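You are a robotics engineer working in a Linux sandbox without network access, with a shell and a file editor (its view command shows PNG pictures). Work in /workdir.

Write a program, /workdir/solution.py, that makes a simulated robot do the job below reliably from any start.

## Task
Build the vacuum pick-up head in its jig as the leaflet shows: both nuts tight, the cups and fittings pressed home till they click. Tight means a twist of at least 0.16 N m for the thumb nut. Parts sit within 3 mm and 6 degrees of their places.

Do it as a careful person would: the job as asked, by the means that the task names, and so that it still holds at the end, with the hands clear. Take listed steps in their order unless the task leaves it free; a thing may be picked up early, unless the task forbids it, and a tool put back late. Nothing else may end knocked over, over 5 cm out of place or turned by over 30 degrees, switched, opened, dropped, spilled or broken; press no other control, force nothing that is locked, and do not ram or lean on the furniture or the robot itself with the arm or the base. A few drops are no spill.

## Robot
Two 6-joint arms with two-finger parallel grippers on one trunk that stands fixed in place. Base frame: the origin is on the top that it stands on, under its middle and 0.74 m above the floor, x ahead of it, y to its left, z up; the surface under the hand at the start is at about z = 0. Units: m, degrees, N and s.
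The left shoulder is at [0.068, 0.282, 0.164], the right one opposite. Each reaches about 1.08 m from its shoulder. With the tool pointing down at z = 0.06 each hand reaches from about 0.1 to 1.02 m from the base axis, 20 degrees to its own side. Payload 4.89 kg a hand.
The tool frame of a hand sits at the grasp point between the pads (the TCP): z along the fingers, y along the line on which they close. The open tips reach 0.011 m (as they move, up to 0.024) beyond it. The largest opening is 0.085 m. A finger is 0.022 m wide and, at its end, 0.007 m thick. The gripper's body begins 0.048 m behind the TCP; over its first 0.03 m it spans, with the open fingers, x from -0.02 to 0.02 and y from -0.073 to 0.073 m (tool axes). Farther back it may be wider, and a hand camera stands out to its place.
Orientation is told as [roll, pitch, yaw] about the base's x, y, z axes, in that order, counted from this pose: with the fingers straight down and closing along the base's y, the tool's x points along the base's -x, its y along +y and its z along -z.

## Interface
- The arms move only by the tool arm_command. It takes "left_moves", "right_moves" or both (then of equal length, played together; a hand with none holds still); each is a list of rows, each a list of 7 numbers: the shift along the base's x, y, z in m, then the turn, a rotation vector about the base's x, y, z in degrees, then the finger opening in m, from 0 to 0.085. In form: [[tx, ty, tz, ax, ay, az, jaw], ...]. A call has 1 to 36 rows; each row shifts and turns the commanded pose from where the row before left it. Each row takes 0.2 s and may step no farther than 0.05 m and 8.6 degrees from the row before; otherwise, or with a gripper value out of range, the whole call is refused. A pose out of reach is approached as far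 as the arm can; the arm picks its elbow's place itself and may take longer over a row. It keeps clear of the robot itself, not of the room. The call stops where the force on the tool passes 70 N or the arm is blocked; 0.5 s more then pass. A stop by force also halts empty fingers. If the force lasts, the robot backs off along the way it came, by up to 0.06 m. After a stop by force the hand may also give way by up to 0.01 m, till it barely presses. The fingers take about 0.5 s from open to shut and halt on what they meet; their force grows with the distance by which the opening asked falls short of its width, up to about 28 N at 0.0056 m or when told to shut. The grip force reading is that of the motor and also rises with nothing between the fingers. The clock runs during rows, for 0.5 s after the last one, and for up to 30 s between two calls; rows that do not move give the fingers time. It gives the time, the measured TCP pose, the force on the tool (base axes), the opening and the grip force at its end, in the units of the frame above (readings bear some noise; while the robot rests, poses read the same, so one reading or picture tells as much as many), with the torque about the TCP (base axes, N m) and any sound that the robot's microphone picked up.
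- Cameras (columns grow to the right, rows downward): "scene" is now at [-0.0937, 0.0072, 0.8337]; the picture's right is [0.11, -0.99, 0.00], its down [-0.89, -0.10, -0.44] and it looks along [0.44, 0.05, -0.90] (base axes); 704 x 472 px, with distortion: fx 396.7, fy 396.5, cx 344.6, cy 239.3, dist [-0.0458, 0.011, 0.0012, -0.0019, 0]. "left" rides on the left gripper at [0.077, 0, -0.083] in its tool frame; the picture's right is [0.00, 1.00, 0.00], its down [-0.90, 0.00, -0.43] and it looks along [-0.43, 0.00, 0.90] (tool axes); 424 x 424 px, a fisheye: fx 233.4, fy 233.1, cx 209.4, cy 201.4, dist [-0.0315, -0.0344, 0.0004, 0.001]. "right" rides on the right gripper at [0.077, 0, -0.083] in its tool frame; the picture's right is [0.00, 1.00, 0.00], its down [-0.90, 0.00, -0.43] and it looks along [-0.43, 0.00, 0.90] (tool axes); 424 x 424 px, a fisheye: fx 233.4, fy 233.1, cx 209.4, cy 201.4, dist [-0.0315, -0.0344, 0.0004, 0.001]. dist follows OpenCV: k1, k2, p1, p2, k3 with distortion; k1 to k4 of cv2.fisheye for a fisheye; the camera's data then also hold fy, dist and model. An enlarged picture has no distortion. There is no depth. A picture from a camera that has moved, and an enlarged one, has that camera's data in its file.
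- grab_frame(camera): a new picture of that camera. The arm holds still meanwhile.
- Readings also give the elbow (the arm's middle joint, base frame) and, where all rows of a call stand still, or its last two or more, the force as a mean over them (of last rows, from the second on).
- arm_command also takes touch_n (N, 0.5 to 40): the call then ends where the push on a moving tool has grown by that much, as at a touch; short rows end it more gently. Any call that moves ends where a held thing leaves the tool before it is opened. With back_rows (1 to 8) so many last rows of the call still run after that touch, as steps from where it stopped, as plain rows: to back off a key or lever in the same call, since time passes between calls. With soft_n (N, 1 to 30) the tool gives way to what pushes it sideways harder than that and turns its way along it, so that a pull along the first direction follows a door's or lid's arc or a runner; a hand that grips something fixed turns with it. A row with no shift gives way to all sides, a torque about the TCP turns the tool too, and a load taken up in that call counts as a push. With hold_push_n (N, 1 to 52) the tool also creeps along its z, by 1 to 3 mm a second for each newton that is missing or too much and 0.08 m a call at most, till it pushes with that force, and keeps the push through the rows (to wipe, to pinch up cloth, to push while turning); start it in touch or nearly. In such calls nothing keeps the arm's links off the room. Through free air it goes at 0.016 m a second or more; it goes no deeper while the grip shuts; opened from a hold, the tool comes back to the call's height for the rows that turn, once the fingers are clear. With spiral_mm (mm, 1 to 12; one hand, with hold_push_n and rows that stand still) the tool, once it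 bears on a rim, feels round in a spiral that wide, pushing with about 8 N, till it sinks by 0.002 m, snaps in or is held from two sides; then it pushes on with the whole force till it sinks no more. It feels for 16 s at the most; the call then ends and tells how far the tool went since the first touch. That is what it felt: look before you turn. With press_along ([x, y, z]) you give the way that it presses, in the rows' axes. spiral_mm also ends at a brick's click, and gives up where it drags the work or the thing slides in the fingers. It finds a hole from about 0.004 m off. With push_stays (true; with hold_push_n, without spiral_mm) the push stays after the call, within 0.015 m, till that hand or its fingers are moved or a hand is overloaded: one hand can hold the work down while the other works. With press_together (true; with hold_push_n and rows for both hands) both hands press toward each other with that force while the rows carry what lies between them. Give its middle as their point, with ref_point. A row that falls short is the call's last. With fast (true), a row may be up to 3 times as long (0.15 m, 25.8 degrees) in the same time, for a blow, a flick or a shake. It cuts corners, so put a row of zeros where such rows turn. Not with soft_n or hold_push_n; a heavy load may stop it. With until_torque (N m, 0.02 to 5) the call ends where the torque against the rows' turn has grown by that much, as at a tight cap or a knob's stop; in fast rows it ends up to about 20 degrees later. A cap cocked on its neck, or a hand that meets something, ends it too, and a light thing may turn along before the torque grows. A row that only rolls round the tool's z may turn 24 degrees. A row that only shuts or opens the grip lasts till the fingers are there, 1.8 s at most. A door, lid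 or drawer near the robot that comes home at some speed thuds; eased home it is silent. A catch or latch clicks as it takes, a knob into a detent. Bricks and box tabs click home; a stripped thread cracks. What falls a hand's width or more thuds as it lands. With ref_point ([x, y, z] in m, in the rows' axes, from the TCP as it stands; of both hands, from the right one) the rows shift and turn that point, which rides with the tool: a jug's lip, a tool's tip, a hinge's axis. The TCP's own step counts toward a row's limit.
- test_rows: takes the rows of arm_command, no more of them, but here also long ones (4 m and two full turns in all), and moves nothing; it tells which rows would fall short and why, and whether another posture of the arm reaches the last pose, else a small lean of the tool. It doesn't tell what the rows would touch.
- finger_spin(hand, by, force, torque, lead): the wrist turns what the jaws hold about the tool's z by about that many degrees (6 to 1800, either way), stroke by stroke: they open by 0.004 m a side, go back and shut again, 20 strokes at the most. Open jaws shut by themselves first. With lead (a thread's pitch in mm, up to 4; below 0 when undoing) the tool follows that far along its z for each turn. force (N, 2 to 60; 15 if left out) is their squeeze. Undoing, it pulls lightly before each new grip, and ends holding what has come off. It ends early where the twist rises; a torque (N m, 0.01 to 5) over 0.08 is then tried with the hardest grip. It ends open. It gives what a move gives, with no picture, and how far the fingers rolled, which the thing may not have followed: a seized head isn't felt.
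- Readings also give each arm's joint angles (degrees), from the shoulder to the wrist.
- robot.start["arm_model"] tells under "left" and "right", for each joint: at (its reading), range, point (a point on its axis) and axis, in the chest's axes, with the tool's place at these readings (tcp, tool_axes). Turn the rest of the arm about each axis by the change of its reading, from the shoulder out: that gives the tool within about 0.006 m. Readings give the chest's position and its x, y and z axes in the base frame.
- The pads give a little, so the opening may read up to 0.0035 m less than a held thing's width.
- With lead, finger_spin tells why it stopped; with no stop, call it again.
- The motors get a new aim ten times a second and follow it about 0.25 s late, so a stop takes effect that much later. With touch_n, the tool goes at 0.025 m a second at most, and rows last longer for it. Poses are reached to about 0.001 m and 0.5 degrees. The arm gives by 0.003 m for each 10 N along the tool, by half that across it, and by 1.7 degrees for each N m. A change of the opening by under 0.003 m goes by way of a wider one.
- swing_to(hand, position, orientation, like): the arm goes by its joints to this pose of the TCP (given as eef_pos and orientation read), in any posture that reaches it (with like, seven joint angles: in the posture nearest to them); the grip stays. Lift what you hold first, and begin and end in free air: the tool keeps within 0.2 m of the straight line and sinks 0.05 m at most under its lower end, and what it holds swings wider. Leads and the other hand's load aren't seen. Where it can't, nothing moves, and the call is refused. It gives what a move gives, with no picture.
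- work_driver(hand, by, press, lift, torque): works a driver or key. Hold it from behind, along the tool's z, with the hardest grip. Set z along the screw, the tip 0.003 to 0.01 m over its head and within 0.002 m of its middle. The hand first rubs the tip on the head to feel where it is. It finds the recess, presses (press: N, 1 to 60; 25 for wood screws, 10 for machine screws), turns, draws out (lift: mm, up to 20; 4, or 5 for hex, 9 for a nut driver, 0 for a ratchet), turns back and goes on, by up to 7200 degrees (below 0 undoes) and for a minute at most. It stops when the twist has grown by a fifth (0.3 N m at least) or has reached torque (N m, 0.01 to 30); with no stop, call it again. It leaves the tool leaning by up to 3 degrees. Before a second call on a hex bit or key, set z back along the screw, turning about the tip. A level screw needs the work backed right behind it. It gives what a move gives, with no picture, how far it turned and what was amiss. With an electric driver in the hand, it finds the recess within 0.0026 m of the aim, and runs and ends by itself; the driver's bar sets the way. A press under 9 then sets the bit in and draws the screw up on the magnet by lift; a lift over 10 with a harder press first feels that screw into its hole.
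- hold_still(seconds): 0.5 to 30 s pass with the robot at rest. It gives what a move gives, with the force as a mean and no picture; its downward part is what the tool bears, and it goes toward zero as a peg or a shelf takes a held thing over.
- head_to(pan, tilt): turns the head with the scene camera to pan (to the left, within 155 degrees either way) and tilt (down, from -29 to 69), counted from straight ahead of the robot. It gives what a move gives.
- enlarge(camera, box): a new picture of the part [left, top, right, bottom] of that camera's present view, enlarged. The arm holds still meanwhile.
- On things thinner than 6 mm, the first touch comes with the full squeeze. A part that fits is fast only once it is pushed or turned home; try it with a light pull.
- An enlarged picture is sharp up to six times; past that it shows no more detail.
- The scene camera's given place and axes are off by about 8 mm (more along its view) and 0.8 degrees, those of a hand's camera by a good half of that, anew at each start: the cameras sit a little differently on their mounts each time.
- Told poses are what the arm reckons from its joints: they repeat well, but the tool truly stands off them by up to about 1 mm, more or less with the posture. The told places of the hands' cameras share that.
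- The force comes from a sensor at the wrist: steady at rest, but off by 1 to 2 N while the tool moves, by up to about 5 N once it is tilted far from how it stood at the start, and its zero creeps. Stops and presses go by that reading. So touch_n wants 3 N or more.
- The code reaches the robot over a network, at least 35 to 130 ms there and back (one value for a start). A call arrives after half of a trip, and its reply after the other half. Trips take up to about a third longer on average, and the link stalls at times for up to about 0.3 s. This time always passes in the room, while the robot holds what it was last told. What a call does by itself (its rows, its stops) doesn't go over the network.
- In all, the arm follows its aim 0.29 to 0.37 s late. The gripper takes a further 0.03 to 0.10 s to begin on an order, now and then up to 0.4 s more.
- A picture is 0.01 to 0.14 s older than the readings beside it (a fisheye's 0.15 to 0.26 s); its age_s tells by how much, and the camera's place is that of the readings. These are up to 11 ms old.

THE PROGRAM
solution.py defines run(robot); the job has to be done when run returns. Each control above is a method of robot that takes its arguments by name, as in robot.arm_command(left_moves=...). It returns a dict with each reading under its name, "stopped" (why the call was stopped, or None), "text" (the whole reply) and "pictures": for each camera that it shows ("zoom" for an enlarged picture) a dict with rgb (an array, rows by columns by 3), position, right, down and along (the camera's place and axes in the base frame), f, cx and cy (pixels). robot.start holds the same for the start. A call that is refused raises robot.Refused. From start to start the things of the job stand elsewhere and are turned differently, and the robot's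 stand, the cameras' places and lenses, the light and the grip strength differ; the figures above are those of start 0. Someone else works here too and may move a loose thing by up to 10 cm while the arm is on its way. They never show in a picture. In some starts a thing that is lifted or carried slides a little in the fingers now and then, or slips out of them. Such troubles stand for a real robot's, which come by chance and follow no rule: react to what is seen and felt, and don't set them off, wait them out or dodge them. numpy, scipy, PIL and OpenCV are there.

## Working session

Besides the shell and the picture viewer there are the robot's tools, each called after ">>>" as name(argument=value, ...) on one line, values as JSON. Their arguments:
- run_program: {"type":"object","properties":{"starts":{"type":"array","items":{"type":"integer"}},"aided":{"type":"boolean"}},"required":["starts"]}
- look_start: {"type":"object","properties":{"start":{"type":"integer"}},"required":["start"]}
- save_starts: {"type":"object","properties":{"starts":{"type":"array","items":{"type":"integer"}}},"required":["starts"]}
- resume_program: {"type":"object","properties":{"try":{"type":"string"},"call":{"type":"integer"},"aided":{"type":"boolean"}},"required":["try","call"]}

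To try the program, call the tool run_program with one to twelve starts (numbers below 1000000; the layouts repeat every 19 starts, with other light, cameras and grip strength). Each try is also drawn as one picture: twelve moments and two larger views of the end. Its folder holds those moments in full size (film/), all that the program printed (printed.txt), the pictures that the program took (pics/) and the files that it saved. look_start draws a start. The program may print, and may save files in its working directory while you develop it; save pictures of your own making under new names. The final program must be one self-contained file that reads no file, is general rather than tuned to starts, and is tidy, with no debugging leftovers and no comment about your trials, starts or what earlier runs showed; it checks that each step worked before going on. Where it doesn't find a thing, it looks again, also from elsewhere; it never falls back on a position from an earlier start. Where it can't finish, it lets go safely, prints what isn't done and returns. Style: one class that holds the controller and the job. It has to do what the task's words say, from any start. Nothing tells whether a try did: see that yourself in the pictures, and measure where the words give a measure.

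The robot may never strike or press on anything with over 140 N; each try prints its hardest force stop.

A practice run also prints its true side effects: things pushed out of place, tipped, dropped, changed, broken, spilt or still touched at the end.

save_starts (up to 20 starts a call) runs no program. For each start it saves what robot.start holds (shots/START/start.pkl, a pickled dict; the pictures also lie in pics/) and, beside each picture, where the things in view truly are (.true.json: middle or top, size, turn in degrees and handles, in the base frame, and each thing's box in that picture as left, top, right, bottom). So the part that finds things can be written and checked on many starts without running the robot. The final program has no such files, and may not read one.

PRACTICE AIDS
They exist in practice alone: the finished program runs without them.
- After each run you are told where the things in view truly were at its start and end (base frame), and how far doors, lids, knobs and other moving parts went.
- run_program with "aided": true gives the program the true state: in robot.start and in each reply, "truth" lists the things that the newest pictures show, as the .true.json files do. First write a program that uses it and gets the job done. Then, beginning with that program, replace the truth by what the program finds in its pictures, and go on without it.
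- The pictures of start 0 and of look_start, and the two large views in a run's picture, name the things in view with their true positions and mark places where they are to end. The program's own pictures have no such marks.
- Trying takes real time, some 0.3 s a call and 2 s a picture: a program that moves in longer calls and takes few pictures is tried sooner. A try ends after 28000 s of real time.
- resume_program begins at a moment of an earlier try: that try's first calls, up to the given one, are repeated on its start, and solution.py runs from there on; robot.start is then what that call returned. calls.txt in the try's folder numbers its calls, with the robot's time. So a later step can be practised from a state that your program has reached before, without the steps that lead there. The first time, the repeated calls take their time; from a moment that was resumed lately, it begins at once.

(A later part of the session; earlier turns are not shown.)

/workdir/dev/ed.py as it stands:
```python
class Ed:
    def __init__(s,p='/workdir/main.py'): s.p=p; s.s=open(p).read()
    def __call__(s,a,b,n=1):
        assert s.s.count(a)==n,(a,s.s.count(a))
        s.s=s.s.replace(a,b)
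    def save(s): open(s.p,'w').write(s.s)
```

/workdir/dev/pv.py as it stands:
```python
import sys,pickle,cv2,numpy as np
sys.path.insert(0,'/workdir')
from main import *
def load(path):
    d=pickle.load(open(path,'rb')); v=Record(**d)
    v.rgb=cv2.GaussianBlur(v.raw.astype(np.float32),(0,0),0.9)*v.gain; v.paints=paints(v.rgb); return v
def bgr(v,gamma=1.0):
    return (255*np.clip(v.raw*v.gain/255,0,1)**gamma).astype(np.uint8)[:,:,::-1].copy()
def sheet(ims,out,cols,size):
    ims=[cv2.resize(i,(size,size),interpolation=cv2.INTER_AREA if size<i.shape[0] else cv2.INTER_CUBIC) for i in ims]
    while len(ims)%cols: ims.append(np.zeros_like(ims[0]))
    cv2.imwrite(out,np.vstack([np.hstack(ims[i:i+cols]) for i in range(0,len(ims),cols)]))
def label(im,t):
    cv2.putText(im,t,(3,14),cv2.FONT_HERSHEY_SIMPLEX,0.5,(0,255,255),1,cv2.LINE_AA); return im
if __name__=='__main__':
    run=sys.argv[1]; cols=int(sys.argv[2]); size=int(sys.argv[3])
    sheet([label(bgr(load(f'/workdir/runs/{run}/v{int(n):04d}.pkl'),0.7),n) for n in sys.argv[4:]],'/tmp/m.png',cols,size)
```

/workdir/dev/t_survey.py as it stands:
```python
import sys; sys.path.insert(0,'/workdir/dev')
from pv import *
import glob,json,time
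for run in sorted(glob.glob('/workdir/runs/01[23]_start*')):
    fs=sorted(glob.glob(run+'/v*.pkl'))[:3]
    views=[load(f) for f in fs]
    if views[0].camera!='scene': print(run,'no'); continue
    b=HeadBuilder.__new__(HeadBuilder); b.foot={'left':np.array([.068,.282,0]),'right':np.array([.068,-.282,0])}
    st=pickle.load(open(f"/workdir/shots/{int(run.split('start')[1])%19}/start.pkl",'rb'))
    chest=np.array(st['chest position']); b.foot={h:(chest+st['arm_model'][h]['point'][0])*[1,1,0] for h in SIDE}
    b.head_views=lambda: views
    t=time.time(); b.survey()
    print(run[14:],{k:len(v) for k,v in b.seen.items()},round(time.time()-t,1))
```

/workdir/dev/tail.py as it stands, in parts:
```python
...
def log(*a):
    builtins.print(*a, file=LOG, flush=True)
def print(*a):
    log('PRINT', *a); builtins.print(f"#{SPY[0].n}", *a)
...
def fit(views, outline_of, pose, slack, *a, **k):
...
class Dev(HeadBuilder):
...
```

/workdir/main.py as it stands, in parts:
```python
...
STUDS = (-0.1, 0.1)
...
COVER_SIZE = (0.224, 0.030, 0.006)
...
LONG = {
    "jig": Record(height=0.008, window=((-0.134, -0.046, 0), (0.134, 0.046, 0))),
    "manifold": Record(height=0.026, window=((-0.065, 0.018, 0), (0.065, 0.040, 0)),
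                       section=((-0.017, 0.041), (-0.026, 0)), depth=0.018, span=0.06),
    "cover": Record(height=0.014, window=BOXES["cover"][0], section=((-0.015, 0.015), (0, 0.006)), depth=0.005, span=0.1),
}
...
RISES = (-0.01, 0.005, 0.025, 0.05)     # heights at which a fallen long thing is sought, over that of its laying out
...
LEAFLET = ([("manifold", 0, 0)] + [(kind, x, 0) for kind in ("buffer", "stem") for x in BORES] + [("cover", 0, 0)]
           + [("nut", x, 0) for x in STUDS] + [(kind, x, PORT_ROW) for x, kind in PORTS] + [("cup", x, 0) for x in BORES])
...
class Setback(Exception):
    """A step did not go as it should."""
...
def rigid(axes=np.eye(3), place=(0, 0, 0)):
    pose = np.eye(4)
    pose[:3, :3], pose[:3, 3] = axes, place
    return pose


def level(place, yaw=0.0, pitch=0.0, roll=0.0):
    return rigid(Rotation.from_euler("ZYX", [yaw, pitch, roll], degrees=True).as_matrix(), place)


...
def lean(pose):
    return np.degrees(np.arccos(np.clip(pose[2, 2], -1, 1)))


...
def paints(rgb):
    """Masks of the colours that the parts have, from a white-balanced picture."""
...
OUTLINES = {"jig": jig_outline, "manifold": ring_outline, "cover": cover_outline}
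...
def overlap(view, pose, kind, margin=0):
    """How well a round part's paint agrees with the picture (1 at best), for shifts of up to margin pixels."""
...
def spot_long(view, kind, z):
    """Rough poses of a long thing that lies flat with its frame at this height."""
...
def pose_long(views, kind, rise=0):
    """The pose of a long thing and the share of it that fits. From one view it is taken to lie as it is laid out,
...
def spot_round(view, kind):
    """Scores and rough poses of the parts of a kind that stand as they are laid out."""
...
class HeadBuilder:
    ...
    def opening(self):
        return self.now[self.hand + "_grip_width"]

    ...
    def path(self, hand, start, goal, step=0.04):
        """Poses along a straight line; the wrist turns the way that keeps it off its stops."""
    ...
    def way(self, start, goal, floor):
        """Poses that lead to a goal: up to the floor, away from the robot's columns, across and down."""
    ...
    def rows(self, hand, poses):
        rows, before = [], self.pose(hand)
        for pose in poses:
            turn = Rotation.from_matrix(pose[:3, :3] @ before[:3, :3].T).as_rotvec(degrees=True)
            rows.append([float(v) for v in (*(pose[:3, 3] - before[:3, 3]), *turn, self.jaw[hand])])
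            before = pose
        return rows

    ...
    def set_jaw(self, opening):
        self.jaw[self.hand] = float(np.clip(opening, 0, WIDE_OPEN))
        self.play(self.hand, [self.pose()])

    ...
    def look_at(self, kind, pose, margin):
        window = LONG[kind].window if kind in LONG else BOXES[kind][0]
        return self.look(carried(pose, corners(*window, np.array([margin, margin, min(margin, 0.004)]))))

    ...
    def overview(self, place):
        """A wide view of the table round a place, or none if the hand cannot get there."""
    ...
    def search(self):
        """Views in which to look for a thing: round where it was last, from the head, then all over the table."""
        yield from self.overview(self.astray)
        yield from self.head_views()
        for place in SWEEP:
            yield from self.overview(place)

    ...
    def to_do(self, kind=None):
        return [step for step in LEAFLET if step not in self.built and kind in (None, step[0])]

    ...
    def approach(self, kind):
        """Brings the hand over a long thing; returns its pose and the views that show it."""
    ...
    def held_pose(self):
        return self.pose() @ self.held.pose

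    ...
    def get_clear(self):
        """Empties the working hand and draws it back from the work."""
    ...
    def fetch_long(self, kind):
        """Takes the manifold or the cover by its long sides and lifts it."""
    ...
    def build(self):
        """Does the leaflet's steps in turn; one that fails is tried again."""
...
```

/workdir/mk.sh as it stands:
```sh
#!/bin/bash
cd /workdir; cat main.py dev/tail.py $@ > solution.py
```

View /tmp/m.png

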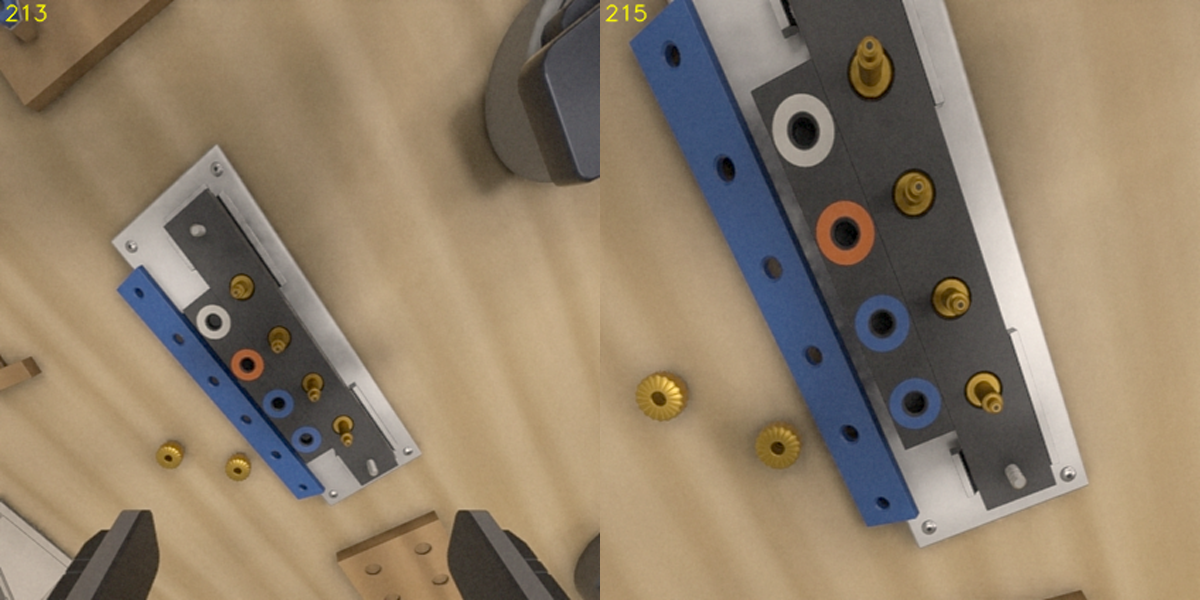

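```bash
cd /workdir; cat > /tmp/e3.py <<'E'
import sys; sys.path.insert(0,'/workdir/dev')
from ed import Ed
rep=Ed()
rep('''((-0.072, 0.017, -0.026), (0.072, 0.041, 0))],
''','''((-0.072, 0.017, -0.026), (0.072, 0.041, 0))]
                + [((x - 0.003, -0.003, 0), (x + 0.003, 0.003, 0.015)) for x in STUDS],
''')
s=rep.s
a=s.index('def pose_long(views'); b=s.index('def spot_round(')
rep(s[a:b],'''def pose_long(views, kind, rise):
    """The pose of a long thing and the share of it that fits. From one view it is taken to lie as it is laid out,
    give or take the rise; with more views it may lie anyhow, though rather level."""
    height, reaches = LONG[kind].height, (0.012, 0.006, 0.003, 0.0015)[kind != "cover":]
    if len(views) == 1:
        starts = [(rough, (0.01, 0.01, rise, 0, 0, 3)) for rough in spot_long(views[0], kind, height)]
    else:
        roughs = [next(chain(*(spot_long(view, kind, height + rise) for view in views)), None) for rise in RISES]
        starts = [(rough @ level((0, 0, 0), roll=roll), (0.01, 0.01, 0.01, 8 * free, 5 * free, 3))
                  for rough in roughs if rough is not None for roll, free in ((0, 0), (0, 1), (-40, 1), (40, 1))]
    pose, share = max((fit(views, OUTLINES[kind], start, slack, reaches) for start, slack in starts),
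                      key=lambda found: found[1] + 0.02 * (lean(found[0]) < 0.01), default=(None, 0))
    if kind == "cover" and share and lean(pose) > 90:
        pose = pose @ level((0, 0, COVER_SIZE[2]), roll=180)
    return pose, share


''')
rep("pose, share = pose_long(views, kind)\n","pose, share = pose_long(views, kind, 0)\n")
rep('''    def fetch_long(self, kind):
        """Takes the manifold or the cover by its long sides and lifts it."""
        pose, views = self.approach(kind)
''','''    def fetch_long(self, kind, pose, views):
        """Takes the manifold or the cover, as these views show it, by its long sides and lifts it."""
''')
rep('''        if len(views) > 1:
            slack, reaches = (0.003, 0.003, 0.003, 4, 2, 2), (0.004, 0.002, 0.001)
        else:
            slack, reaches = (0.003, 0.003, 0, 0, 0, 2), (0.003, 0.0015, 0.0007)
        pose, share = fit(views + [self.look_at(kind, pose, 0.012)], OUTLINES[kind], pose, slack, reaches)
''','''        tilt = 3 * (lean(pose) > 0.01)
        pose, share = fit(views + [self.look_at(kind, pose, 0.012)], OUTLINES[kind], pose,
                          (0.003, 0.003, 0.003 * (len(views) > 1), tilt, tilt, 2), (0.003, 0.0015, 0.0007))
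''')
rep('self.fetch_long("manifold")','self.fetch_long("manifold", *self.approach("manifold"))')
rep('''        self.fetch_long("cover")
        self.lower_long''','''        self.fetch_long("cover", *self.approach("cover"))
        self.lower_long''')
rep('''            self.seen["cover"] = [pose]
            self.fetch_long("cover")
''','''            self.fetch_long("cover", pose, views)
''')
rep.save()
E
python3 /tmp/e3.py; cat > dev/t_long.py <<'E'
import sys; sys.path.insert(0,'/workdir/dev')
from pv import *
import re,time
np.set_printoptions(suppress=True,linewidth=200,precision=1)
run=sys.argv[1]; done=set()
for l in open(f'/workdir/runs/{run}/log.txt'):
    m=re.search(r'fit v\[(\d+, \d+, \d+, \d+)\] (cover|ring)_outline',l)
    if m and m.group(1) not in done:
        done.add(m.group(1)); views=[load(f'/workdir/runs/{run}/v{int(n):04d}.pkl') for n in m.group(1).split(',')]
        t=time.time(); p,s=pose_long(views,'cover' if m.group(2)=='cover' else 'manifold',0)
        print(m.group(1),p[:3,3]*1e3,Rotation.from_matrix(p[:3,:3]).as_euler('ZYX',degrees=True),'%.2f'%s,'%.1fs'%(time.time()-t))
E
python3 dev/t_long.py 018_start24
```

```text
9, 12, 15, 18 [287.4  35.7   5.2] [-90.   -0.  -29.4] 0.95 1.0s
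20, 23, 26, 29 [287.4  35.6   5. ] [-90.1   0.  -28.6] 0.93 1.0s
46, 49, 52, 55 [ 404.8 -160.    13.1] [-104.6    0.     0. ] 1.00 0.8s
69, 72, 75, 78 [313.6 -61.2  -1.1] [-98.   0.   0.] 1.00 0.8s
80, 83, 86, 89 [313.6 -61.2  -1. ] [-98.   0.   0.] 1.00 0.9s
105, 108, 111, 114 [ 404.7 -160.8   13.2] [-105.1    0.     0. ] 1.00 0.7s
128, 131, 134, 137 [320.9 -66.6  -1. ] [-94.4   0.    0. ] 1.00 0.9s
139, 142, 145, 148 [321.  -66.4  -1. ] [-94.4   0.    0. ] 1.00 0.8s
162, 165, 168, 171 [329.9 -67.1  -1. ] [-91.9   0.    0. ] 1.00 0.8s
173, 176, 179, 182 [329.8 -67.2  -0.8] [-91.9   0.    0. ] 1.00 0.9s
198, 201, 204, 207 [ 404.  -160.8   13.2] [-104.8    0.     0. ] 1.00 0.8s
221, 224, 227, 230 [304.7 -22.5   2.9] [-86.    0.1 -19.2] 0.99 0.9s
232, 235, 238, 241 [304.6 -22.6   2.6] [-86.    0.2 -19.4] 0.99 0.9s
258, 261, 264, 267 [ 404.3 -160.1   13. ] [-104.6    0.     0. ] 1.00 0.8s
281, 284, 287, 290 [255.5  -0.4  33.3] [-93.   0.   0.] 0.98 1.1s
292, 295, 298, 301 [255.5  -0.4  33.2] [-93.   0.   0.] 0.99 1.1s
311, 314, 317, 320 [255.5  -0.2  33.3] [-93.   0.   0.] 0.98 1.2s
322, 325, 328, 331 [255.6  -0.3  33. ] [-93.   0.   0.] 0.99 1.2s
341, 344, 347, 350 [255.6  -0.3  33.2] [-93.   0.   0.] 0.99 1.1s
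352, 355, 358, 361 [255.7  -0.4  33.3] [-93.   0.   0.] 0.99 1.2s
378, 381, 384, 387 [ 405.5 -160.9   12.9] [-105.3    0.     0. ] 1.00 0.9s
```

```bash
cd /workdir; for r in 015_start17 015_start18 014_start2; do grep -h "SITS.*\(silencer\|fitting\).*True" runs/$r/log.txt | tr '\n' ' '; echo; done; cat > /tmp/v.py <<'E'
import sys; sys.path.insert(0,'/workdir/dev')
from pv import *
import re
ims=[]
for r in ('015_start17','015_start18','014_start2'):
    L=[l for l in open(f'/workdir/runs/{r}/log.txt') if re.search(r"SITS.*(silencer|'fitting', -0.018).*True",l)]
    for l in L:
        v=load(f'/workdir/runs/{r}/v{int(re.search(r"v(\d+)",l).group(1)):04d}.pkl'); im=bgr(v,0.8)
        m=im.copy(); m[v.paints['white']]=(255,0,255); ims+=[im,m]
sheet(ims,'/tmp/m.png',4,350)
E
python3 /tmp/v.py
```

```text
   SITS v543 ('fitting', -0.054, 0.029) True 0.71    SITS v586 ('fitting', -0.018, 0.029) True 0.7    SITS v663 ('silencer', 0.054, 0.029) True 0.79 
   SITS v483 ('fitting', -0.054, 0.029) True 0.7    SITS v521 ('fitting', -0.018, 0.029) True 0.67    SITS v602 ('silencer', 0.054, 0.029) True 0.79 
   SITS v339 ('fitting', -0.054, 0.029) True 0.74    SITS v359 ('fitting', -0.018, 0.029) True 0.74    SITS v399 ('silencer', 0.054, 0.029) True 0.8 
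```

View /tmp/m.png

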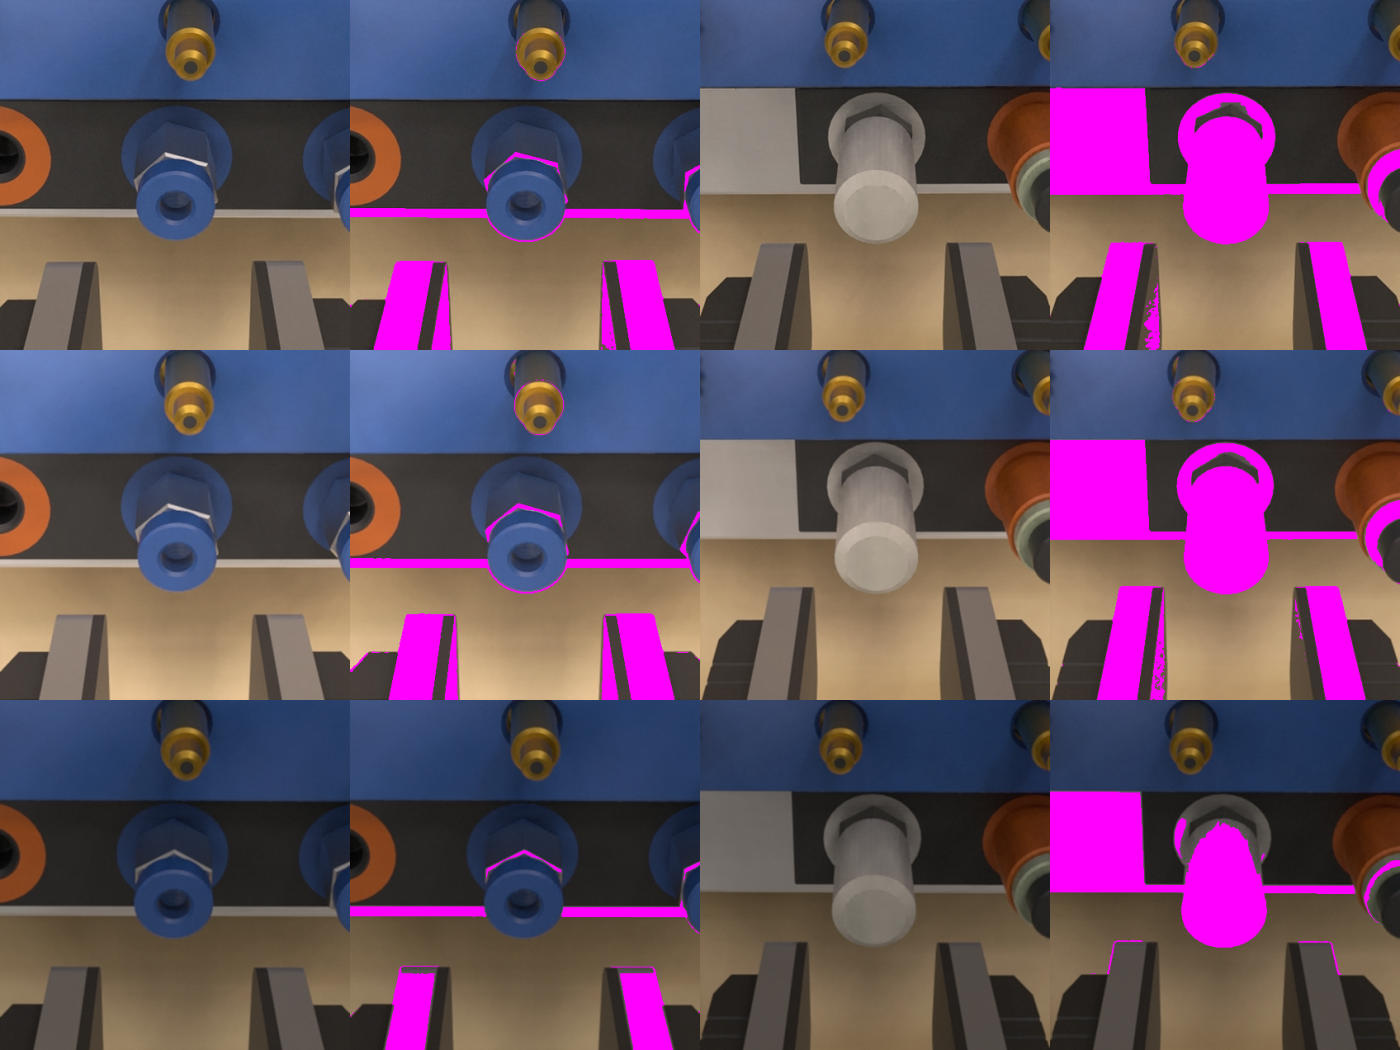

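```bash
cd /workdir; cat > /tmp/b.py <<'E'
import sys; sys.path.insert(0,'/workdir/dev')
from pv import *
import glob,re
for r in sorted(glob.glob('/workdir/runs/01[3456]_start*')):
    fs=sorted(glob.glob(r+'/v*.pkl')); 
    if not fs: continue
    out={}
    for f in fs[:3]+fs[3:60:2]+fs[60::12]:
        d=pickle.load(open(f,'rb'))
        if 'raw' not in d: break
        rgb=d['raw'][::4,::4].astype(np.float32); m=(rgb[...,0]>1.2*rgb[...,2])&(rgb[...,1]>50)
        if m.mean()>0.25: out.setdefault(d['camera'],[]).append(np.median(rgb[m][:,1]))
    print(r[-11:],{k:(int(v[0]),[int(x) for x in np.percentile(v,[5,50,95])]) for k,v in out.items()})
E
python3 /tmp/b.py
```

```text
/013_start0 {'scene': (123, [122, 123, 126]), 'right': (130, [75, 89, 127])}
013_start10 {'scene': (146, [146, 149, 154]), 'right': (123, [75, 97, 131])}
013_start11 {'scene': (124, [122, 126, 128]), 'right': (133, [91, 109, 137]), 'left': (108, [62, 73, 117])}
013_start12 {'scene': (124, [120, 124, 126]), 'right': (103, [61, 77, 108])}
013_start15 {'scene': (151, [146, 151, 151]), 'right': (151, [110, 126, 148])}
/013_start3 {'scene': (142, [136, 142, 144]), 'right': (125, [98, 114, 132]), 'left': (110, [67, 90, 125])}
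/013_start5 {'scene': (164, [158, 163, 164]), 'right': (145, [113, 136, 160]), 'left': (138, [82, 98, 139])}
/013_start8 {'scene': (145, [140, 145, 146]), 'right': (142, [86, 110, 142])}
/014_start0 {'scene': (123, [122, 123, 124]), 'right': (111, [79, 109, 129])}
/014_start2 {'scene': (112, [111, 112, 114]), 'right': (101, [66, 84, 114]), 'left': (79, [70, 79, 89])}
/014_start6 {'scene': (126, [125, 126, 127]), 'right': (108, [73, 108, 134])}
/014_start7 {'scene': (119, [117, 119, 120]), 'right': (103, [101, 108, 114])}
015_start14 {'scene': (141, [139, 145, 147]), 'right': (108, [75, 108, 129]), 'left': (144, [144, 144, 144])}
015_start15 {'scene': (151, [147, 151, 152]), 'right': (138, [74, 121, 146])}
015_start16 {'scene': (124, [121, 124, 127]), 'right': (117, [84, 105, 145])}
015_start17 {'scene': (144, [140, 144, 147]), 'right': (105, [84, 113, 132]), 'left': (127, [120, 126, 128])}
015_start18 {'scene': (135, [135, 135, 139]), 'right': (115, [79, 109, 145]), 'left': (135, [77, 115, 131])}
/015_start7 {'scene': (119, [117, 119, 120]), 'right': (103, [75, 119, 138]), 'left': (135, [131, 133, 134])}
016_start19 {'scene': (108, [106, 108, 110]), 'right': (84, [66, 82, 105])}
016_start20 {'scene': (137, [135, 137, 142]), 'right': (115, [74, 98, 129])}
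016_start21 {'scene': (151, [146, 151, 151]), 'right': (109, [80, 107, 125])}
016_start22 {'scene': (135, [131, 135, 136]), 'right': (102, [74, 102, 124])}
016_start23 {'scene': (112, [112, 114, 116]), 'right': (104, [66, 102, 124])}
016_start24 {'scene': (117, [115, 117, 117]), 'right': (98, [69, 86, 114])}
```

```bash
cd /workdir; cat > dev/t_white.py <<'E'
import sys; sys.path.insert(0,'/workdir/dev')
from pv import *
import glob,re
num=lambda s:[float(x) for x in re.findall(r'-?\d+\.?\d*',s)]
def white(rgb,t):
    red, green, blue = np.moveaxis(rgb + 4, -1, 0)
    warm, cool, bright = np.log(red / green), np.log(blue / green), rgb.max(-1)
    return (np.abs(warm - 0.06) < 0.16) & (cool > -0.27) & (cool < 0.1) & (bright > t)
for run in sorted(sum((glob.glob('/workdir/runs/'+g) for g in sys.argv[1:]),[])):
    on=False; last=None
    for l in open(run+'/log.txt'):
        if l.startswith('== seat_'): on='silencer' in l
        m=re.search(r'fit v\[(\d+)\] outline share (\S+) pose (.*) delta',l)
        if on and m and m.group(1)!=last:
            last=m.group(1)
            p=num(m.group(3)); pose=rigid(Rotation.from_euler('ZYX',p[3:],degrees=True).as_matrix(),np.array(p[:3])/1e3)
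            v=load(f'{run}/v{int(m.group(1)):04d}.pkl'); rgb=v.rgb; w=(rgb[...,0]>1.3*rgb[...,2])&(rgb[...,1]>35)
            o=[]
            for t in (35,45,55,70,85):
                v.paints['white']=white(rgb,t); o.append('%.2f'%overlap(v,pose,'silencer')[0,0])
            print(run[-11:],m.group(1),'z',p[2],'share',m.group(2),'wood %d'%np.median(rgb[w][:,1]),o)
E
python3 dev/t_white.py '01[45]_start*'
```

```text
/014_start2 382 z 6.0 share 1.00 wood 53 ['0.94', '0.95', '0.95', '0.95', '0.75']
/014_start2 385 z 6.0 share 0.95 wood 52 ['0.94', '0.95', '0.95', '0.94', '0.70']
/014_start2 393 z 54.6 share 0.67 wood 86 ['0.71', '0.69', '0.58', '0.42', '0.33']
/014_start2 399 z 26.2 share 0.63 wood 70 ['0.77', '0.80', '0.82', '0.82', '0.64']
015_start17 628 z 6.0 share 0.96 wood 70 ['0.97', '0.97', '0.97', '0.97', '0.96']
015_start17 657 z 53.7 share 0.65 wood 103 ['0.53', '0.69', '0.69', '0.71', '0.62']
015_start17 663 z 25.8 share 0.80 wood 95 ['0.65', '0.71', '0.76', '0.79', '0.81']
015_start18 543 z 6.0 share 1.00 wood 75 ['0.97', '0.97', '0.98', '0.98', '0.98']
015_start18 596 z 53.4 share 0.69 wood 80 ['0.52', '0.64', '0.69', '0.73', '0.64']
015_start18 602 z 25.3 share 0.82 wood 102 ['0.63', '0.73', '0.77', '0.80', '0.81']
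```

```bash
cd /workdir; cat > /tmp/e4.py <<'E'
import sys; sys.path.insert(0,'/workdir/dev')
from ed import Ed
rep=Ed()
rep('''    lit = bright > 24
''','''    lit, wood = bright > 24, (warm > 0.1) & (cool < -0.2)
    light = np.clip(0.62 * np.median(np.append(green[wood], 100)), 52, 70)
''')
rep("(cool < 0.1) & (bright > 70)}","(cool < 0.1) & (bright > light)}")
rep.save()
E
python3 /tmp/e4.py
cat > dev/x5.py <<'E'


# ---- practice only: lets things fall on purpose to exercise the recovery
import os, re
START = int(re.search(r'start(\d+)', os.getcwd()).group(1))
RNG = np.random.default_rng(START + 1000)
DROP = {'manifold': 0.4, 'buffer': 0.2, 'stem': 0.3, 'cover': 0.5, 'nut': 0.5, 'fitting': 0.6, 'sensor': 0.7, 'silencer': 0.8, 'cup': 0.4}
_tried = set()
_go = Dev.go
def go(self, goal, floor, step=0.04):
    todo = self.to_do()
    if self.held and todo and todo[0] not in _tried:
        _tried.add(todo[0])
        if RNG.random() < DROP[self.held.kind]:
            poses = [self.pose()]
            for g in self.way(self.pose(), goal, floor): poses += self.path(self.hand, poses[-1], g, step)
            poses = poses[1:37]; rows = self.rows(self.hand, poses); k = int(len(rows) * RNG.random() ** 0.7)
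            for r in rows[k:]: r[6] = min(0.085, self.opening() + 0.014)
            self.now = self.robot.arm_command(**{self.hand + '_moves': rows[:k + 2]})
            self.astray, kind, self.held = self.held_pose()[:3, 3], self.held.kind, None
            self.set_jaw(0)
            raise Setback(f"DROPPED at {np.round(self.astray * 1e3)}")
    _go(self, goal, floor, step)
Dev.go = go
PATIENCE = 5
def experiment(b):
    while b.to_do():
        b.build()
        if b.to_do():
            step = b.to_do()[0]; print('GAVE UP', step)
            b.get_clear()
            for v in b.overview(b.astray): log('   TRUTH', v.n, [(t['name'], t.get('middle')) for t in b.robot.truth if step[0] in t['name']])
            if step[0] in ('manifold', 'cover'): return
            LEAFLET.remove(step)
E
./mk.sh dev/x5.py; python3 -c "
import json;print(json.load(open('shots/0/pics/000_scene.true.json'))[:1] if isinstance(json.load(open('shots/0/pics/000_scene.true.json')),list) else list(json.load(open('shots/0/pics/000_scene.true.json')).items())[:1])" | cut -c1-600; python3 dev/t_survey.py 2>&1 | tail -22 | cut -c1-200
```

```text
[('time_s', 0.0)]
012_start1 {'jig': 1, 'manifold': 1, 'cover': 1, 'buffer': 4, 'stem': 4, 'nut': 2, 'fitting': 2, 'sensor': 1, 'silencer': 1, 'cup': 4, 'rests': 1, 'board': 2} 0.1
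012_start2 {'jig': 1, 'manifold': 1, 'cover': 1, 'buffer': 4, 'stem': 4, 'nut': 2, 'fitting': 2, 'sensor': 1, 'silencer': 1, 'cup': 4, 'rests': 1, 'board': 2} 0.1
012_start3 {'jig': 1, 'manifold': 1, 'cover': 1, 'buffer': 4, 'stem': 4, 'nut': 2, 'fitting': 2, 'sensor': 1, 'silencer': 1, 'cup': 4, 'rests': 1, 'board': 2} 0.1
012_start4 {'jig': 1, 'manifold': 1, 'cover': 1, 'buffer': 4, 'stem': 4, 'nut': 2, 'fitting': 2, 'sensor': 1, 'silencer': 1, 'cup': 4, 'rests': 1, 'board': 2} 0.1
012_start5 {'jig': 1, 'manifold': 1, 'cover': 1, 'buffer': 4, 'stem': 4, 'nut': 2, 'fitting': 2, 'sensor': 1, 'silencer': 1, 'cup': 4, 'rests': 1, 'board': 2} 0.1
012_start6 {'jig': 1, 'manifold': 1, 'cover': 1, 'buffer': 4, 'stem': 4, 'nut': 2, 'fitting': 2, 'sensor': 1, 'silencer': 1, 'cup': 4, 'rests': 1, 'board': 2} 0.1
012_start7 {'jig': 1, 'manifold': 1, 'cover': 1, 'buffer': 4, 'stem': 4, 'nut': 2, 'fitting': 2, 'sensor': 1, 'silencer': 1, 'cup': 4, 'rests': 1, 'board': 2} 0.1
012_start8 {'jig': 1, 'manifold': 1, 'cover': 1, 'buffer': 4, 'stem': 4, 'nut': 2, 'fitting': 2, 'sensor': 1, 'silencer': 1, 'cup': 4, 'rests': 1, 'board': 2} 0.1
013_start0 {'jig': 1, 'manifold': 1, 'cover': 1, 'buffer': 4, 'stem': 4, 'nut': 2, 'fitting': 2, 'sensor': 1, 'silencer': 1, 'cup': 4, 'rests': 1, 'board': 2} 0.1
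013_start10 {'jig': 1, 'manifold': 1, 'cover': 1, 'buffer': 4, 'stem': 4, 'nut': 2, 'fitting': 2, 'sensor': 1, 'silencer': 1, 'cup': 4, 'rests': 1, 'board': 2} 0.1
013_start11 {'jig': 1, 'manifold': 1, 'cover': 1, 'buffer': 4, 'stem': 4, 'nut': 2, 'fitting': 2, 'sensor': 1, 'silencer': 1, 'cup': 4, 'rests': 1, 'board': 2} 0.1
013_start12 {'jig': 1, 'manifold': 1, 'cover': 1, 'buffer': 4, 'stem': 4, 'nut': 2, 'fitting': 2, 'sensor': 1, 'silencer': 1, 'cup': 4, 'rests': 1, 'board': 2} 0.1
013_start15 {'jig': 1, 'manifold': 1, 'cover': 1, 'buffer': 4, 'stem': 4, 'nut': 2, 'fitting': 2, 'sensor': 1, 'silencer': 1, 'cup': 4, 'rests': 1, 'board': 2} 0.1
013_start3 {'jig': 1, 'manifold': 1, 'cover': 1, 'buffer': 4, 'stem': 4, 'nut': 2, 'fitting': 2, 'sensor': 1, 'silencer': 1, 'cup': 4, 'rests': 1, 'board': 2} 0.1
013_start5 {'jig': 1, 'manifold': 1, 'cover': 1, 'buffer': 4, 'stem': 4, 'nut': 2, 'fitting': 2, 'sensor': 1, 'silencer': 1, 'cup': 4, 'rests': 1, 'board': 2} 0.1
013_start8 {'jig': 1, 'manifold': 1, 'cover': 1, 'buffer': 4, 'stem': 4, 'nut': 2, 'fitting': 2, 'sensor': 1, 'silencer': 1, 'cup': 4, 'rests': 1, 'board': 2} 0.1
```

```bash
cd /workdir; python3 -c "
import json;d=json.load(open('shots/0/pics/000_scene.true.json'));print(d.keys());print([v for v in d.values() if isinstance(v,list)][0][:1])" | cut -c1-500
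```

```text
dict_keys(['time_s', 'things'])
[{'name': 'vacuum manifold', 'centre': [0.435, 0.251, 0.021], 'size': [0.23, 0.058, 0.041], 'yaw': -72.0, 'tilt': 0, 'foot_top_z': [0.0, 0.041], 'box': [218, 168, 315, 205]}]
```

```bash
cd /workdir; sed -i "s/t.get('middle'))/t['centre'], t['yaw'], t['tilt'])/" dev/x5.py; ./mk.sh dev/x5.py; python3 -c "import solution"
```

```text
Traceback (most recent call last):
  File "<string>", line 1, in <module>
    import solution
  File "/workdir/solution.py", line 1608, in <module>
    START = int(re.search(r'start(\d+)', os.getcwd()).group(1))
                ^^^^^^^^^^^^^^^^^^^^^^^^^^^^^^^^^^^^^^^^^^^
AttributeError: 'NoneType' object has no attribute 'group'
```

>>> run_program(starts=[19,20,21,22,23,24], aided=true)

```text
start 19: the program ran to its end; ended at 1797 s after 869 calls; force stops 0; side effects: none; picture: runs/019_start19/film.png
truly, at the start (base frame, m): vacuum manifold middle [0.435, 0.251, 0.021], turned -72.0 degrees; cover plate middle [0.391, -0.212, 0.017], turned -108.0 degrees; cup stem middle [0.194, 0.247, 0.028], turned -116.0 degrees; stem buffer middle [0.127, 0.228, 0.018], turned -116.0 degrees; cup stem middle [0.174, 0.206, 0.028], turned -116.0 degrees; stem buffer middle [0.107, 0.187, 0.018], turned -116.0 degrees; cup stem middle [0.153, 0.164, 0.028], turned -116.0 degrees; stem buffer middle [0.086, 0.146, 0.018], turned -116.0 degrees; cup stem middle [0.133, 0.123, 0.028], turned -116.0 degrees; suction cup middle [0.22, -0.185, 0.022], turned -99.0 degrees; suction cup middle [0.212, -0.23, 0.022], turned -99.0 degrees; suction cup middle [0.205, -0.276, 0.022], turned -99.0 degrees; suction cup middle [0.197, -0.321, 0.022], turned -99.0 degrees; air fitting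 middle [0.256, -0.284, 0.021], turned -99.0 degrees; air fitting middle [0.271, -0.193, 0.021], turned -99.0 degrees; vacuum sensor middle [0.249, -0.329, 0.027], turned -99.0 degrees
truly, at the end (base frame, m): vacuum manifold middle [0.237, 0.035, 0.029], turned -90.0 degrees; cover plate middle [0.225, 0.035, 0.037], turned -90.0 degrees; cup stem middle [0.226, 0.015, 0.046], turned -120.0 degrees; cup stem middle [0.226, 0.055, 0.046], turned -121.0 degrees; cup stem middle [0.226, 0.095, 0.046], turned -123.0 degrees; cup stem middle [0.226, -0.025, 0.046], turned -13.0 degrees; suction cup middle [0.226, 0.055, 0.068], turned -105.0 degrees; suction cup middle [0.226, 0.095, 0.068], turned 14.0 degrees; suction cup middle [0.226, 0.015, 0.068], turned -90.0 degrees; suction cup middle [0.226, -0.025, 0.068], turned 45.0 degrees; air fitting middle [0.255, 0.089, 0.041], turned 23.0 degrees; air fitting middle [0.255, 0.053, 0.041], turned -90.0 degrees; vacuum sensor middle [0.254, 0.017, 0.047], turned -104.0 degrees; exhaust silencer middle [0.254, -0.019, 0.047], turned -110.0 degrees; thumb nut middle [0.226, 0.135, 0.047], turned 153.0 degrees; thumb nut middle [0.225, -0.065, 0.047], turned -89.0 degrees
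#49 manifold: DROPPED at [305. 119.  86.]
#170 stem: DROPPED at [181. 136.  60.]
#245 stem: it slipped out of the fingers
#267 stem: it slipped out of the fingers
#369 cover: DROPPED at [304. -81.  78.]
#469 nut: DROPPED at [225. 134.  69.]
#541 nut: DROPPED at [245. -54.  76.]
#596 fitting: DROPPED at [255.  90.  53.]
#735 cup: DROPPED at [223.  25.  83.]
#869 The pick-up head is built.

start 20: the program ran to its end; ended at 1658 s after 811 calls; force stops 0; side effects: none; picture: runs/019_start20/film.png
truly, at the start (base frame, m): vacuum manifold middle [0.436, 0.253, 0.021], turned -72.0 degrees; cover plate middle [0.359, -0.286, 0.017], turned -65.0 degrees; stem buffer middle [0.125, 0.221, 0.018], turned -81.0 degrees; cup stem middle [0.177, 0.229, 0.028], turned -81.0 degrees; stem buffer middle [0.132, 0.175, 0.018], turned -81.0 degrees; cup stem middle [0.184, 0.183, 0.028], turned -81.0 degrees; suction cup middle [0.086, -0.141, 0.022], turned -58.0 degrees; suction cup middle [0.11, -0.18, 0.022], turned -58.0 degrees; suction cup middle [0.134, -0.219, 0.022], turned -58.0 degrees; suction cup middle [0.159, -0.258, 0.022], turned -58.0 degrees; air fitting middle [0.179, -0.191, 0.021], turned -58.0 degrees; air fitting middle [0.13, -0.113, 0.021], turned -58.0 degrees; vacuum sensor middle [0.203, -0.23, 0.027], turned -58.0 degrees; exhaust silencer middle [0.154, -0.152, 0.027], turned -58.0 degrees; thumb nut middle [0.372, -0.09, 0.008], turned -87.0 degrees; thumb nut middle [0.312, -0.091, 0.008], turned -71.0 degrees
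truly, at the end (base frame, m): vacuum manifold middle [0.237, -0.015, 0.029], turned -90.0 degrees; cover plate middle [0.224, -0.015, 0.037], turned -90.0 degrees; cup stem middle [0.224, -0.075, 0.046], turned 150.0 degrees; cup stem middle [0.225, -0.035, 0.046], turned 149.0 degrees; cup stem middle [0.225, 0.005, 0.046], turned -76.0 degrees; cup stem middle [0.224, 0.045, 0.046], turned -76.0 degrees; suction cup middle [0.224, 0.045, 0.068], turned -48.0 degrees; suction cup middle [0.225, 0.005, 0.068], turned 78.0 degrees; suction cup middle [0.224, -0.075, 0.068], turned -60.0 degrees; suction cup middle [0.225, -0.035, 0.068], turned 60.0 degrees; air fitting middle [0.254, 0.039, 0.041], turned -31.0 degrees; air fitting middle [0.254, 0.003, 0.041], turned 149.0 degrees; vacuum sensor middle [0.254, -0.033, 0.047], turned -60.0 degrees; exhaust silencer middle [0.254, -0.069, 0.047], turned 115.0 degrees; thumb nut middle [0.225, 0.085, 0.047], turned -35.0 degrees; thumb nut middle [0.224, -0.115, 0.047], turned -88.0 degrees
#85 buffer: DROPPED at [214.  35.  60.]
#171 buffer: DROPPED at [192.  76.  60.]
#318 nut: DROPPED at [226.  85.  69.]
#518 silencer: DROPPED at [220. -97.  79.]
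#607 cup: DROPPED at [226.  44.  83.]
#698 cup: DROPPED at [211. -15.  91.]
#811 The pick-up head is built.

start 21: the program ran to its end; ended at 1564 s after 774 calls; force stops 0; side effects: none; picture: runs/019_start21/film.png
truly, at the start (base frame, m): vacuum manifold middle [0.453, 0.254, 0.021], turned -90.0 degrees; cover plate middle [0.357, -0.166, 0.017], turned -91.0 degrees; stem buffer middle [0.207, 0.342, 0.018], turned -68.0 degrees; cup stem middle [0.255, 0.362, 0.028], turned -68.0 degrees; stem buffer middle [0.224, 0.3, 0.018], turned -68.0 degrees; cup stem middle [0.272, 0.32, 0.028], turned -68.0 degrees; stem buffer middle [0.242, 0.257, 0.018], turned -68.0 degrees; cup stem middle [0.29, 0.277, 0.028], turned -68.0 degrees; suction cup middle [0.18, -0.163, 0.022], turned -105.0 degrees; suction cup middle [0.168, -0.207, 0.022], turned -105.0 degrees; suction cup middle [0.156, -0.251, 0.022], turned -105.0 degrees; suction cup middle [0.144, -0.296, 0.022], turned -105.0 degrees; air fitting middle [0.206, -0.265, 0.021], turned -105.0 degrees; air fitting middle [0.23, -0.176, 0.021], turned -105.0 degrees; vacuum sensor middle [0.194, -0.309, 0.027], turned -105.0 degrees; exhaust silencer middle [0.218, -0.221, 0.027], turned -105.0 degrees
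truly, at the end (base frame, m): vacuum manifold middle [0.237, 0.035, 0.029], turned -90.0 degrees; cover plate middle [0.224, 0.035, 0.037], turned -90.0 degrees; cup stem middle [0.225, -0.025, 0.046], turned 125.0 degrees; cup stem middle [0.225, 0.015, 0.046], turned -59.0 degrees; cup stem middle [0.225, 0.095, 0.046], turned -57.0 degrees; suction cup middle [0.225, 0.095, 0.068], turned -102.0 degrees; suction cup middle [0.225, 0.055, 0.068], turned -168.0 degrees; suction cup middle [0.225, 0.015, 0.068], turned -105.0 degrees; suction cup middle [0.225, -0.025, 0.068], turned 10.0 degrees; air fitting middle [0.254, 0.089, 0.041], turned 11.0 degrees; air fitting middle [0.254, 0.053, 0.041], turned -90.0 degrees; vacuum sensor middle [0.254, 0.017, 0.047], turned -86.0 degrees; exhaust silencer middle [0.254, -0.019, 0.047], turned -104.0 degrees; thumb nut middle [0.225, -0.065, 0.047], turned -137.0 degrees; thumb nut middle [0.225, 0.135, 0.047], turned -89.0 degrees; plate rest middle [0.357, -0.166, 0.007], turned -91.0 degrees
#49 manifold: DROPPED at [387. 200.  86.]
#110 buffer: DROPPED at [224. 203.  60.]
#264 cover: DROPPED at [266. -26.  77.]
#287 cover: it lay askew and has to be laid down anew
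#338 cover: it slipped out of the fingers
#465 fitting: DROPPED at [250.  65.  75.]
#546 sensor: DROPPED at [ 207. -237.   75.]
#584 silencer: DROPPED at [ 230. -153.   79.]
#639 cup: DROPPED at [225.  55.  92.]
#694 cup: DROPPED at [ 205. -111.   92.]
#774 The pick-up head is built.

start 22: the program ran to its end; ended at 1607 s after 781 calls; force stops 0; side effects: none; picture: runs/019_start22/film.png
truly, at the start (base frame, m): vacuum manifold middle [0.47, 0.241, 0.021], turned -91.0 degrees; cover plate middle [0.33, -0.188, 0.017], turned -107.0 degrees; stem buffer middle [0.295, 0.401, 0.018], turned -126.0 degrees; cup stem middle [0.337, 0.37, 0.028], turned -126.0 degrees; stem buffer middle [0.268, 0.363, 0.018], turned -126.0 degrees; cup stem middle [0.31, 0.333, 0.028], turned -126.0 degrees; stem buffer middle [0.241, 0.326, 0.018], turned -126.0 degrees; cup stem middle [0.283, 0.296, 0.028], turned -126.0 degrees; stem buffer middle [0.214, 0.289, 0.018], turned -126.0 degrees; cup stem middle [0.256, 0.258, 0.028], turned -126.0 degrees; suction cup middle [0.069, -0.132, 0.022], turned -58.0 degrees; suction cup middle [0.093, -0.171, 0.022], turned -58.0 degrees; suction cup middle [0.118, -0.21, 0.022], turned -58.0 degrees; suction cup middle [0.143, -0.249, 0.022], turned -58.0 degrees; air fitting middle [0.162, -0.182, 0.021], turned -58.0 degrees; air fitting middle [0.112, -0.104, 0.021], turned -58.0 degrees
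truly, at the end (base frame, m): vacuum manifold middle [0.237, 0.035, 0.029], turned -90.0 degrees; cover plate middle [0.225, 0.035, 0.037], turned -90.0 degrees; stem buffer middle [0.225, -0.025, 0.02], turned -126.0 degrees; cup stem middle [0.225, -0.025, 0.046], turned -122.0 degrees; stem buffer middle [0.225, 0.015, 0.02], turned -124.0 degrees; cup stem middle [0.225, 0.055, 0.046], turned -120.0 degrees; stem buffer middle [0.224, 0.055, 0.02], turned -125.0 degrees; cup stem middle [0.225, 0.095, 0.046], turned -119.0 degrees; stem buffer middle [0.225, 0.096, 0.02], turned -124.0 degrees; cup stem middle [0.225, 0.015, 0.046], turned 148.0 degrees; suction cup middle [0.225, 0.095, 0.068], turned -180.0 degrees; suction cup middle [0.225, 0.055, 0.068], turned -59.0 degrees; suction cup middle [0.225, -0.025, 0.068], turned -7.0 degrees; suction cup middle [0.225, 0.015, 0.068], turned 60.0 degrees; air fitting middle [0.254, 0.089, 0.041], turned -139.0 degrees; air fitting middle [0.254, 0.053, 0.041], turned 150.0 degrees
#49 manifold: DROPPED at [226.  35.  87.]
#198 stem: DROPPED at [226.  15.  75.]
#261 stem: it slipped out of the fingers
#361 nut: it is not where it was
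#436 fitting: DROPPED at [255.  89.  76.]
#494 sensor: DROPPED at [254.  17.  54.]
#603 silencer: DROPPED at [ 154. -125.   79.]
#695 cup: DROPPED at [226. -25.  83.]
#781 The pick-up head is built.

start 23: the program ran to its end; ended at 2233 s after 1176 calls; force stops 0; side effects: none; picture: runs/019_start23/film.png
truly, at the start (base frame, m): vacuum manifold middle [0.382, 0.169, 0.021], turned -107.0 degrees; cover plate middle [0.352, -0.349, 0.017], turned -97.0 degrees; stem buffer middle [0.163, 0.27, 0.018], turned -117.0 degrees; cup stem middle [0.209, 0.247, 0.028], turned -117.0 degrees; stem buffer middle [0.142, 0.229, 0.018], turned -117.0 degrees; cup stem middle [0.188, 0.206, 0.028], turned -117.0 degrees; stem buffer middle [0.121, 0.188, 0.018], turned -117.0 degrees; cup stem middle [0.167, 0.165, 0.028], turned -117.0 degrees; stem buffer middle [0.1, 0.148, 0.018], turned -117.0 degrees; cup stem middle [0.146, 0.124, 0.028], turned -117.0 degrees; suction cup middle [0.203, -0.277, 0.022], turned -103.0 degrees; suction cup middle [0.193, -0.322, 0.022], turned -103.0 degrees; suction cup middle [0.183, -0.367, 0.022], turned -103.0 degrees; suction cup middle [0.173, -0.412, 0.022], turned -103.0 degrees; air fitting middle [0.234, -0.378, 0.021], turned -103.0 degrees; air fitting middle [0.254, -0.288, 0.021], turned -103.0 degrees
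truly, at the end (base frame, m): vacuum manifold middle [0.237, -0.065, 0.029], turned -90.0 degrees; cover plate middle [0.225, -0.065, 0.037], turned -90.0 degrees; cup stem middle [0.225, -0.125, 0.046], turned -122.0 degrees; cup stem middle [0.225, -0.085, 0.046], turned -121.0 degrees; suction cup middle [0.225, -0.005, 0.068], turned -103.0 degrees; suction cup middle [0.225, -0.045, 0.068], turned -102.0 degrees; suction cup middle [0.225, -0.125, 0.068], turned 60.0 degrees; suction cup middle [0.225, -0.085, 0.068], turned -52.0 degrees; air fitting middle [0.254, -0.047, 0.041], turned -121.0 degrees; vacuum sensor middle [0.254, -0.083, 0.047], turned 61.0 degrees; exhaust silencer middle [0.254, -0.119, 0.047], turned -37.0 degrees; thumb nut middle [0.225, -0.165, 0.047], turned -134.0 degrees; thumb nut middle [0.225, 0.035, 0.047], turned -137.0 degrees; fitting board middle [0.213, -0.35, 0.007], turned -103.0 degrees; plate rest middle [0.352, -0.35, 0.007], turned -97.0 degrees; stem board middle [0.154, 0.197, 0.007], turned -117.0 degrees
#49 manifold: DROPPED at [227. -64.  86.]
#72 manifold: it lay askew and has to be laid down anew
#158 buffer: it slipped out of the fingers
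#257 buffer: the fingers did not close on it
#327 stem: DROPPED at [218. 109.  60.]
#451 cover: DROPPED at [ 289. -207.   76.]
#525 nut: DROPPED at [225.  36.  69.]
#623 fitting: DROPPED at [ 244. -201.   75.]
#640 fitting: the fingers did not close on it
#664 fitting: it slipped out of the fingers
#728 fitting: DROPPED at [254. -46.  55.]
#837 sensor: DROPPED at [254. -98.  76.]
#875 silencer: DROPPED at [ 254. -118.   54.]
#959 cup: DROPPED at [ 223. -151.   91.]
#1075 cup: DROPPED at [ 236. -225.   93.]
#1176 The pick-up head is built.

start 24: the program ran to its end; ended at 2442 s after 1250 calls; force stops 0; side effects: none; picture: runs/019_start24/film.png
truly, at the start (base frame, m): vacuum manifold middle [0.447, 0.208, 0.021], turned -100.0 degrees; cover plate middle [0.404, -0.16, 0.017], turned -105.0 degrees; cup stem middle [0.302, 0.39, 0.028], turned -96.0 degrees; stem buffer middle [0.246, 0.35, 0.018], turned -96.0 degrees; cup stem middle [0.298, 0.344, 0.028], turned -96.0 degrees; stem buffer middle [0.241, 0.304, 0.018], turned -96.0 degrees; cup stem middle [0.293, 0.299, 0.028], turned -96.0 degrees; stem buffer middle [0.237, 0.258, 0.018], turned -96.0 degrees; cup stem middle [0.289, 0.253, 0.028], turned -96.0 degrees; suction cup middle [0.187, -0.194, 0.022], turned -96.0 degrees; suction cup middle [0.182, -0.239, 0.022], turned -96.0 degrees; suction cup middle [0.177, -0.285, 0.022], turned -96.0 degrees; suction cup middle [0.172, -0.331, 0.022], turned -96.0 degrees; air fitting middle [0.229, -0.291, 0.021], turned -96.0 degrees; air fitting middle [0.239, -0.199, 0.021], turned -96.0 degrees; vacuum sensor middle [0.223, -0.337, 0.027], turned -96.0 degrees
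truly, at the end (base frame, m): vacuum manifold middle [0.238, 0.035, 0.029], turned -90.0 degrees; cover plate middle [0.225, 0.035, 0.037], turned -90.0 degrees; cup stem middle [0.225, -0.025, 0.046], turned -89.0 degrees; cup stem middle [0.225, 0.015, 0.046], turned -11.0 degrees; suction cup middle [0.225, 0.015, 0.068], turned -91.0 degrees; suction cup middle [0.225, 0.055, 0.052], turned 33.0 degrees; suction cup middle [0.225, 0.095, 0.068], turned 30.0 degrees; suction cup middle [0.225, -0.025, 0.068], turned 45.0 degrees; air fitting middle [0.255, 0.089, 0.041], turned -110.0 degrees; air fitting middle [0.255, 0.053, 0.041], turned -90.0 degrees; vacuum sensor middle [0.255, 0.017, 0.047], turned -13.0 degrees; exhaust silencer middle [0.254, -0.019, 0.047], turned -82.0 degrees; thumb nut middle [0.225, -0.065, 0.047], turned -36.0 degrees; thumb nut middle [0.226, 0.135, 0.047], turned -81.0 degrees; plate rest middle [0.404, -0.16, 0.007], turned -105.0 degrees; fitting board middle [0.205, -0.265, 0.007], turned -96.0 degrees
#49 manifold: DROPPED at [330. 123.  86.]
#72 manifold: it lay askew and has to be laid down anew
#97 manifold: it slipped out of the fingers
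#193 buffer: DROPPED at [224. -25.  54.]
#328 stem: DROPPED at [225.  15.  54.]
#381 stem: the fingers met something on their way down
#400 stem: the fingers met something on their way down
#419 stem: the fingers met something on their way down
#438 stem: the fingers met something on their way down
#457 stem: the fingers met something on their way down
#457 GAVE UP ('stem', -0.02, 0)
#477 stem: the fingers met something on their way down
#496 stem: the fingers met something on their way down
#515 stem: the fingers met something on their way down
#588 nut: it is not where it was
#611 nut: DROPPED at [364.  -5.  98.]
#706 nut: DROPPED at [238. -46.  76.]
#823 sensor: DROPPED at [250. -19.  75.]
#890 silencer: DROPPED at [254. -19.  54.]
#999 cup: DROPPED at [214. -18.  91.]
#1089 cup: it does not sit as it should
#1121 cup: it does not sit as it should
#1180 cup: it does not sit as it should
#1207 cup: it does not sit as it should
#1207 GAVE UP ('cup', -0.02, 0)
#1250 The pick-up head is built.
```

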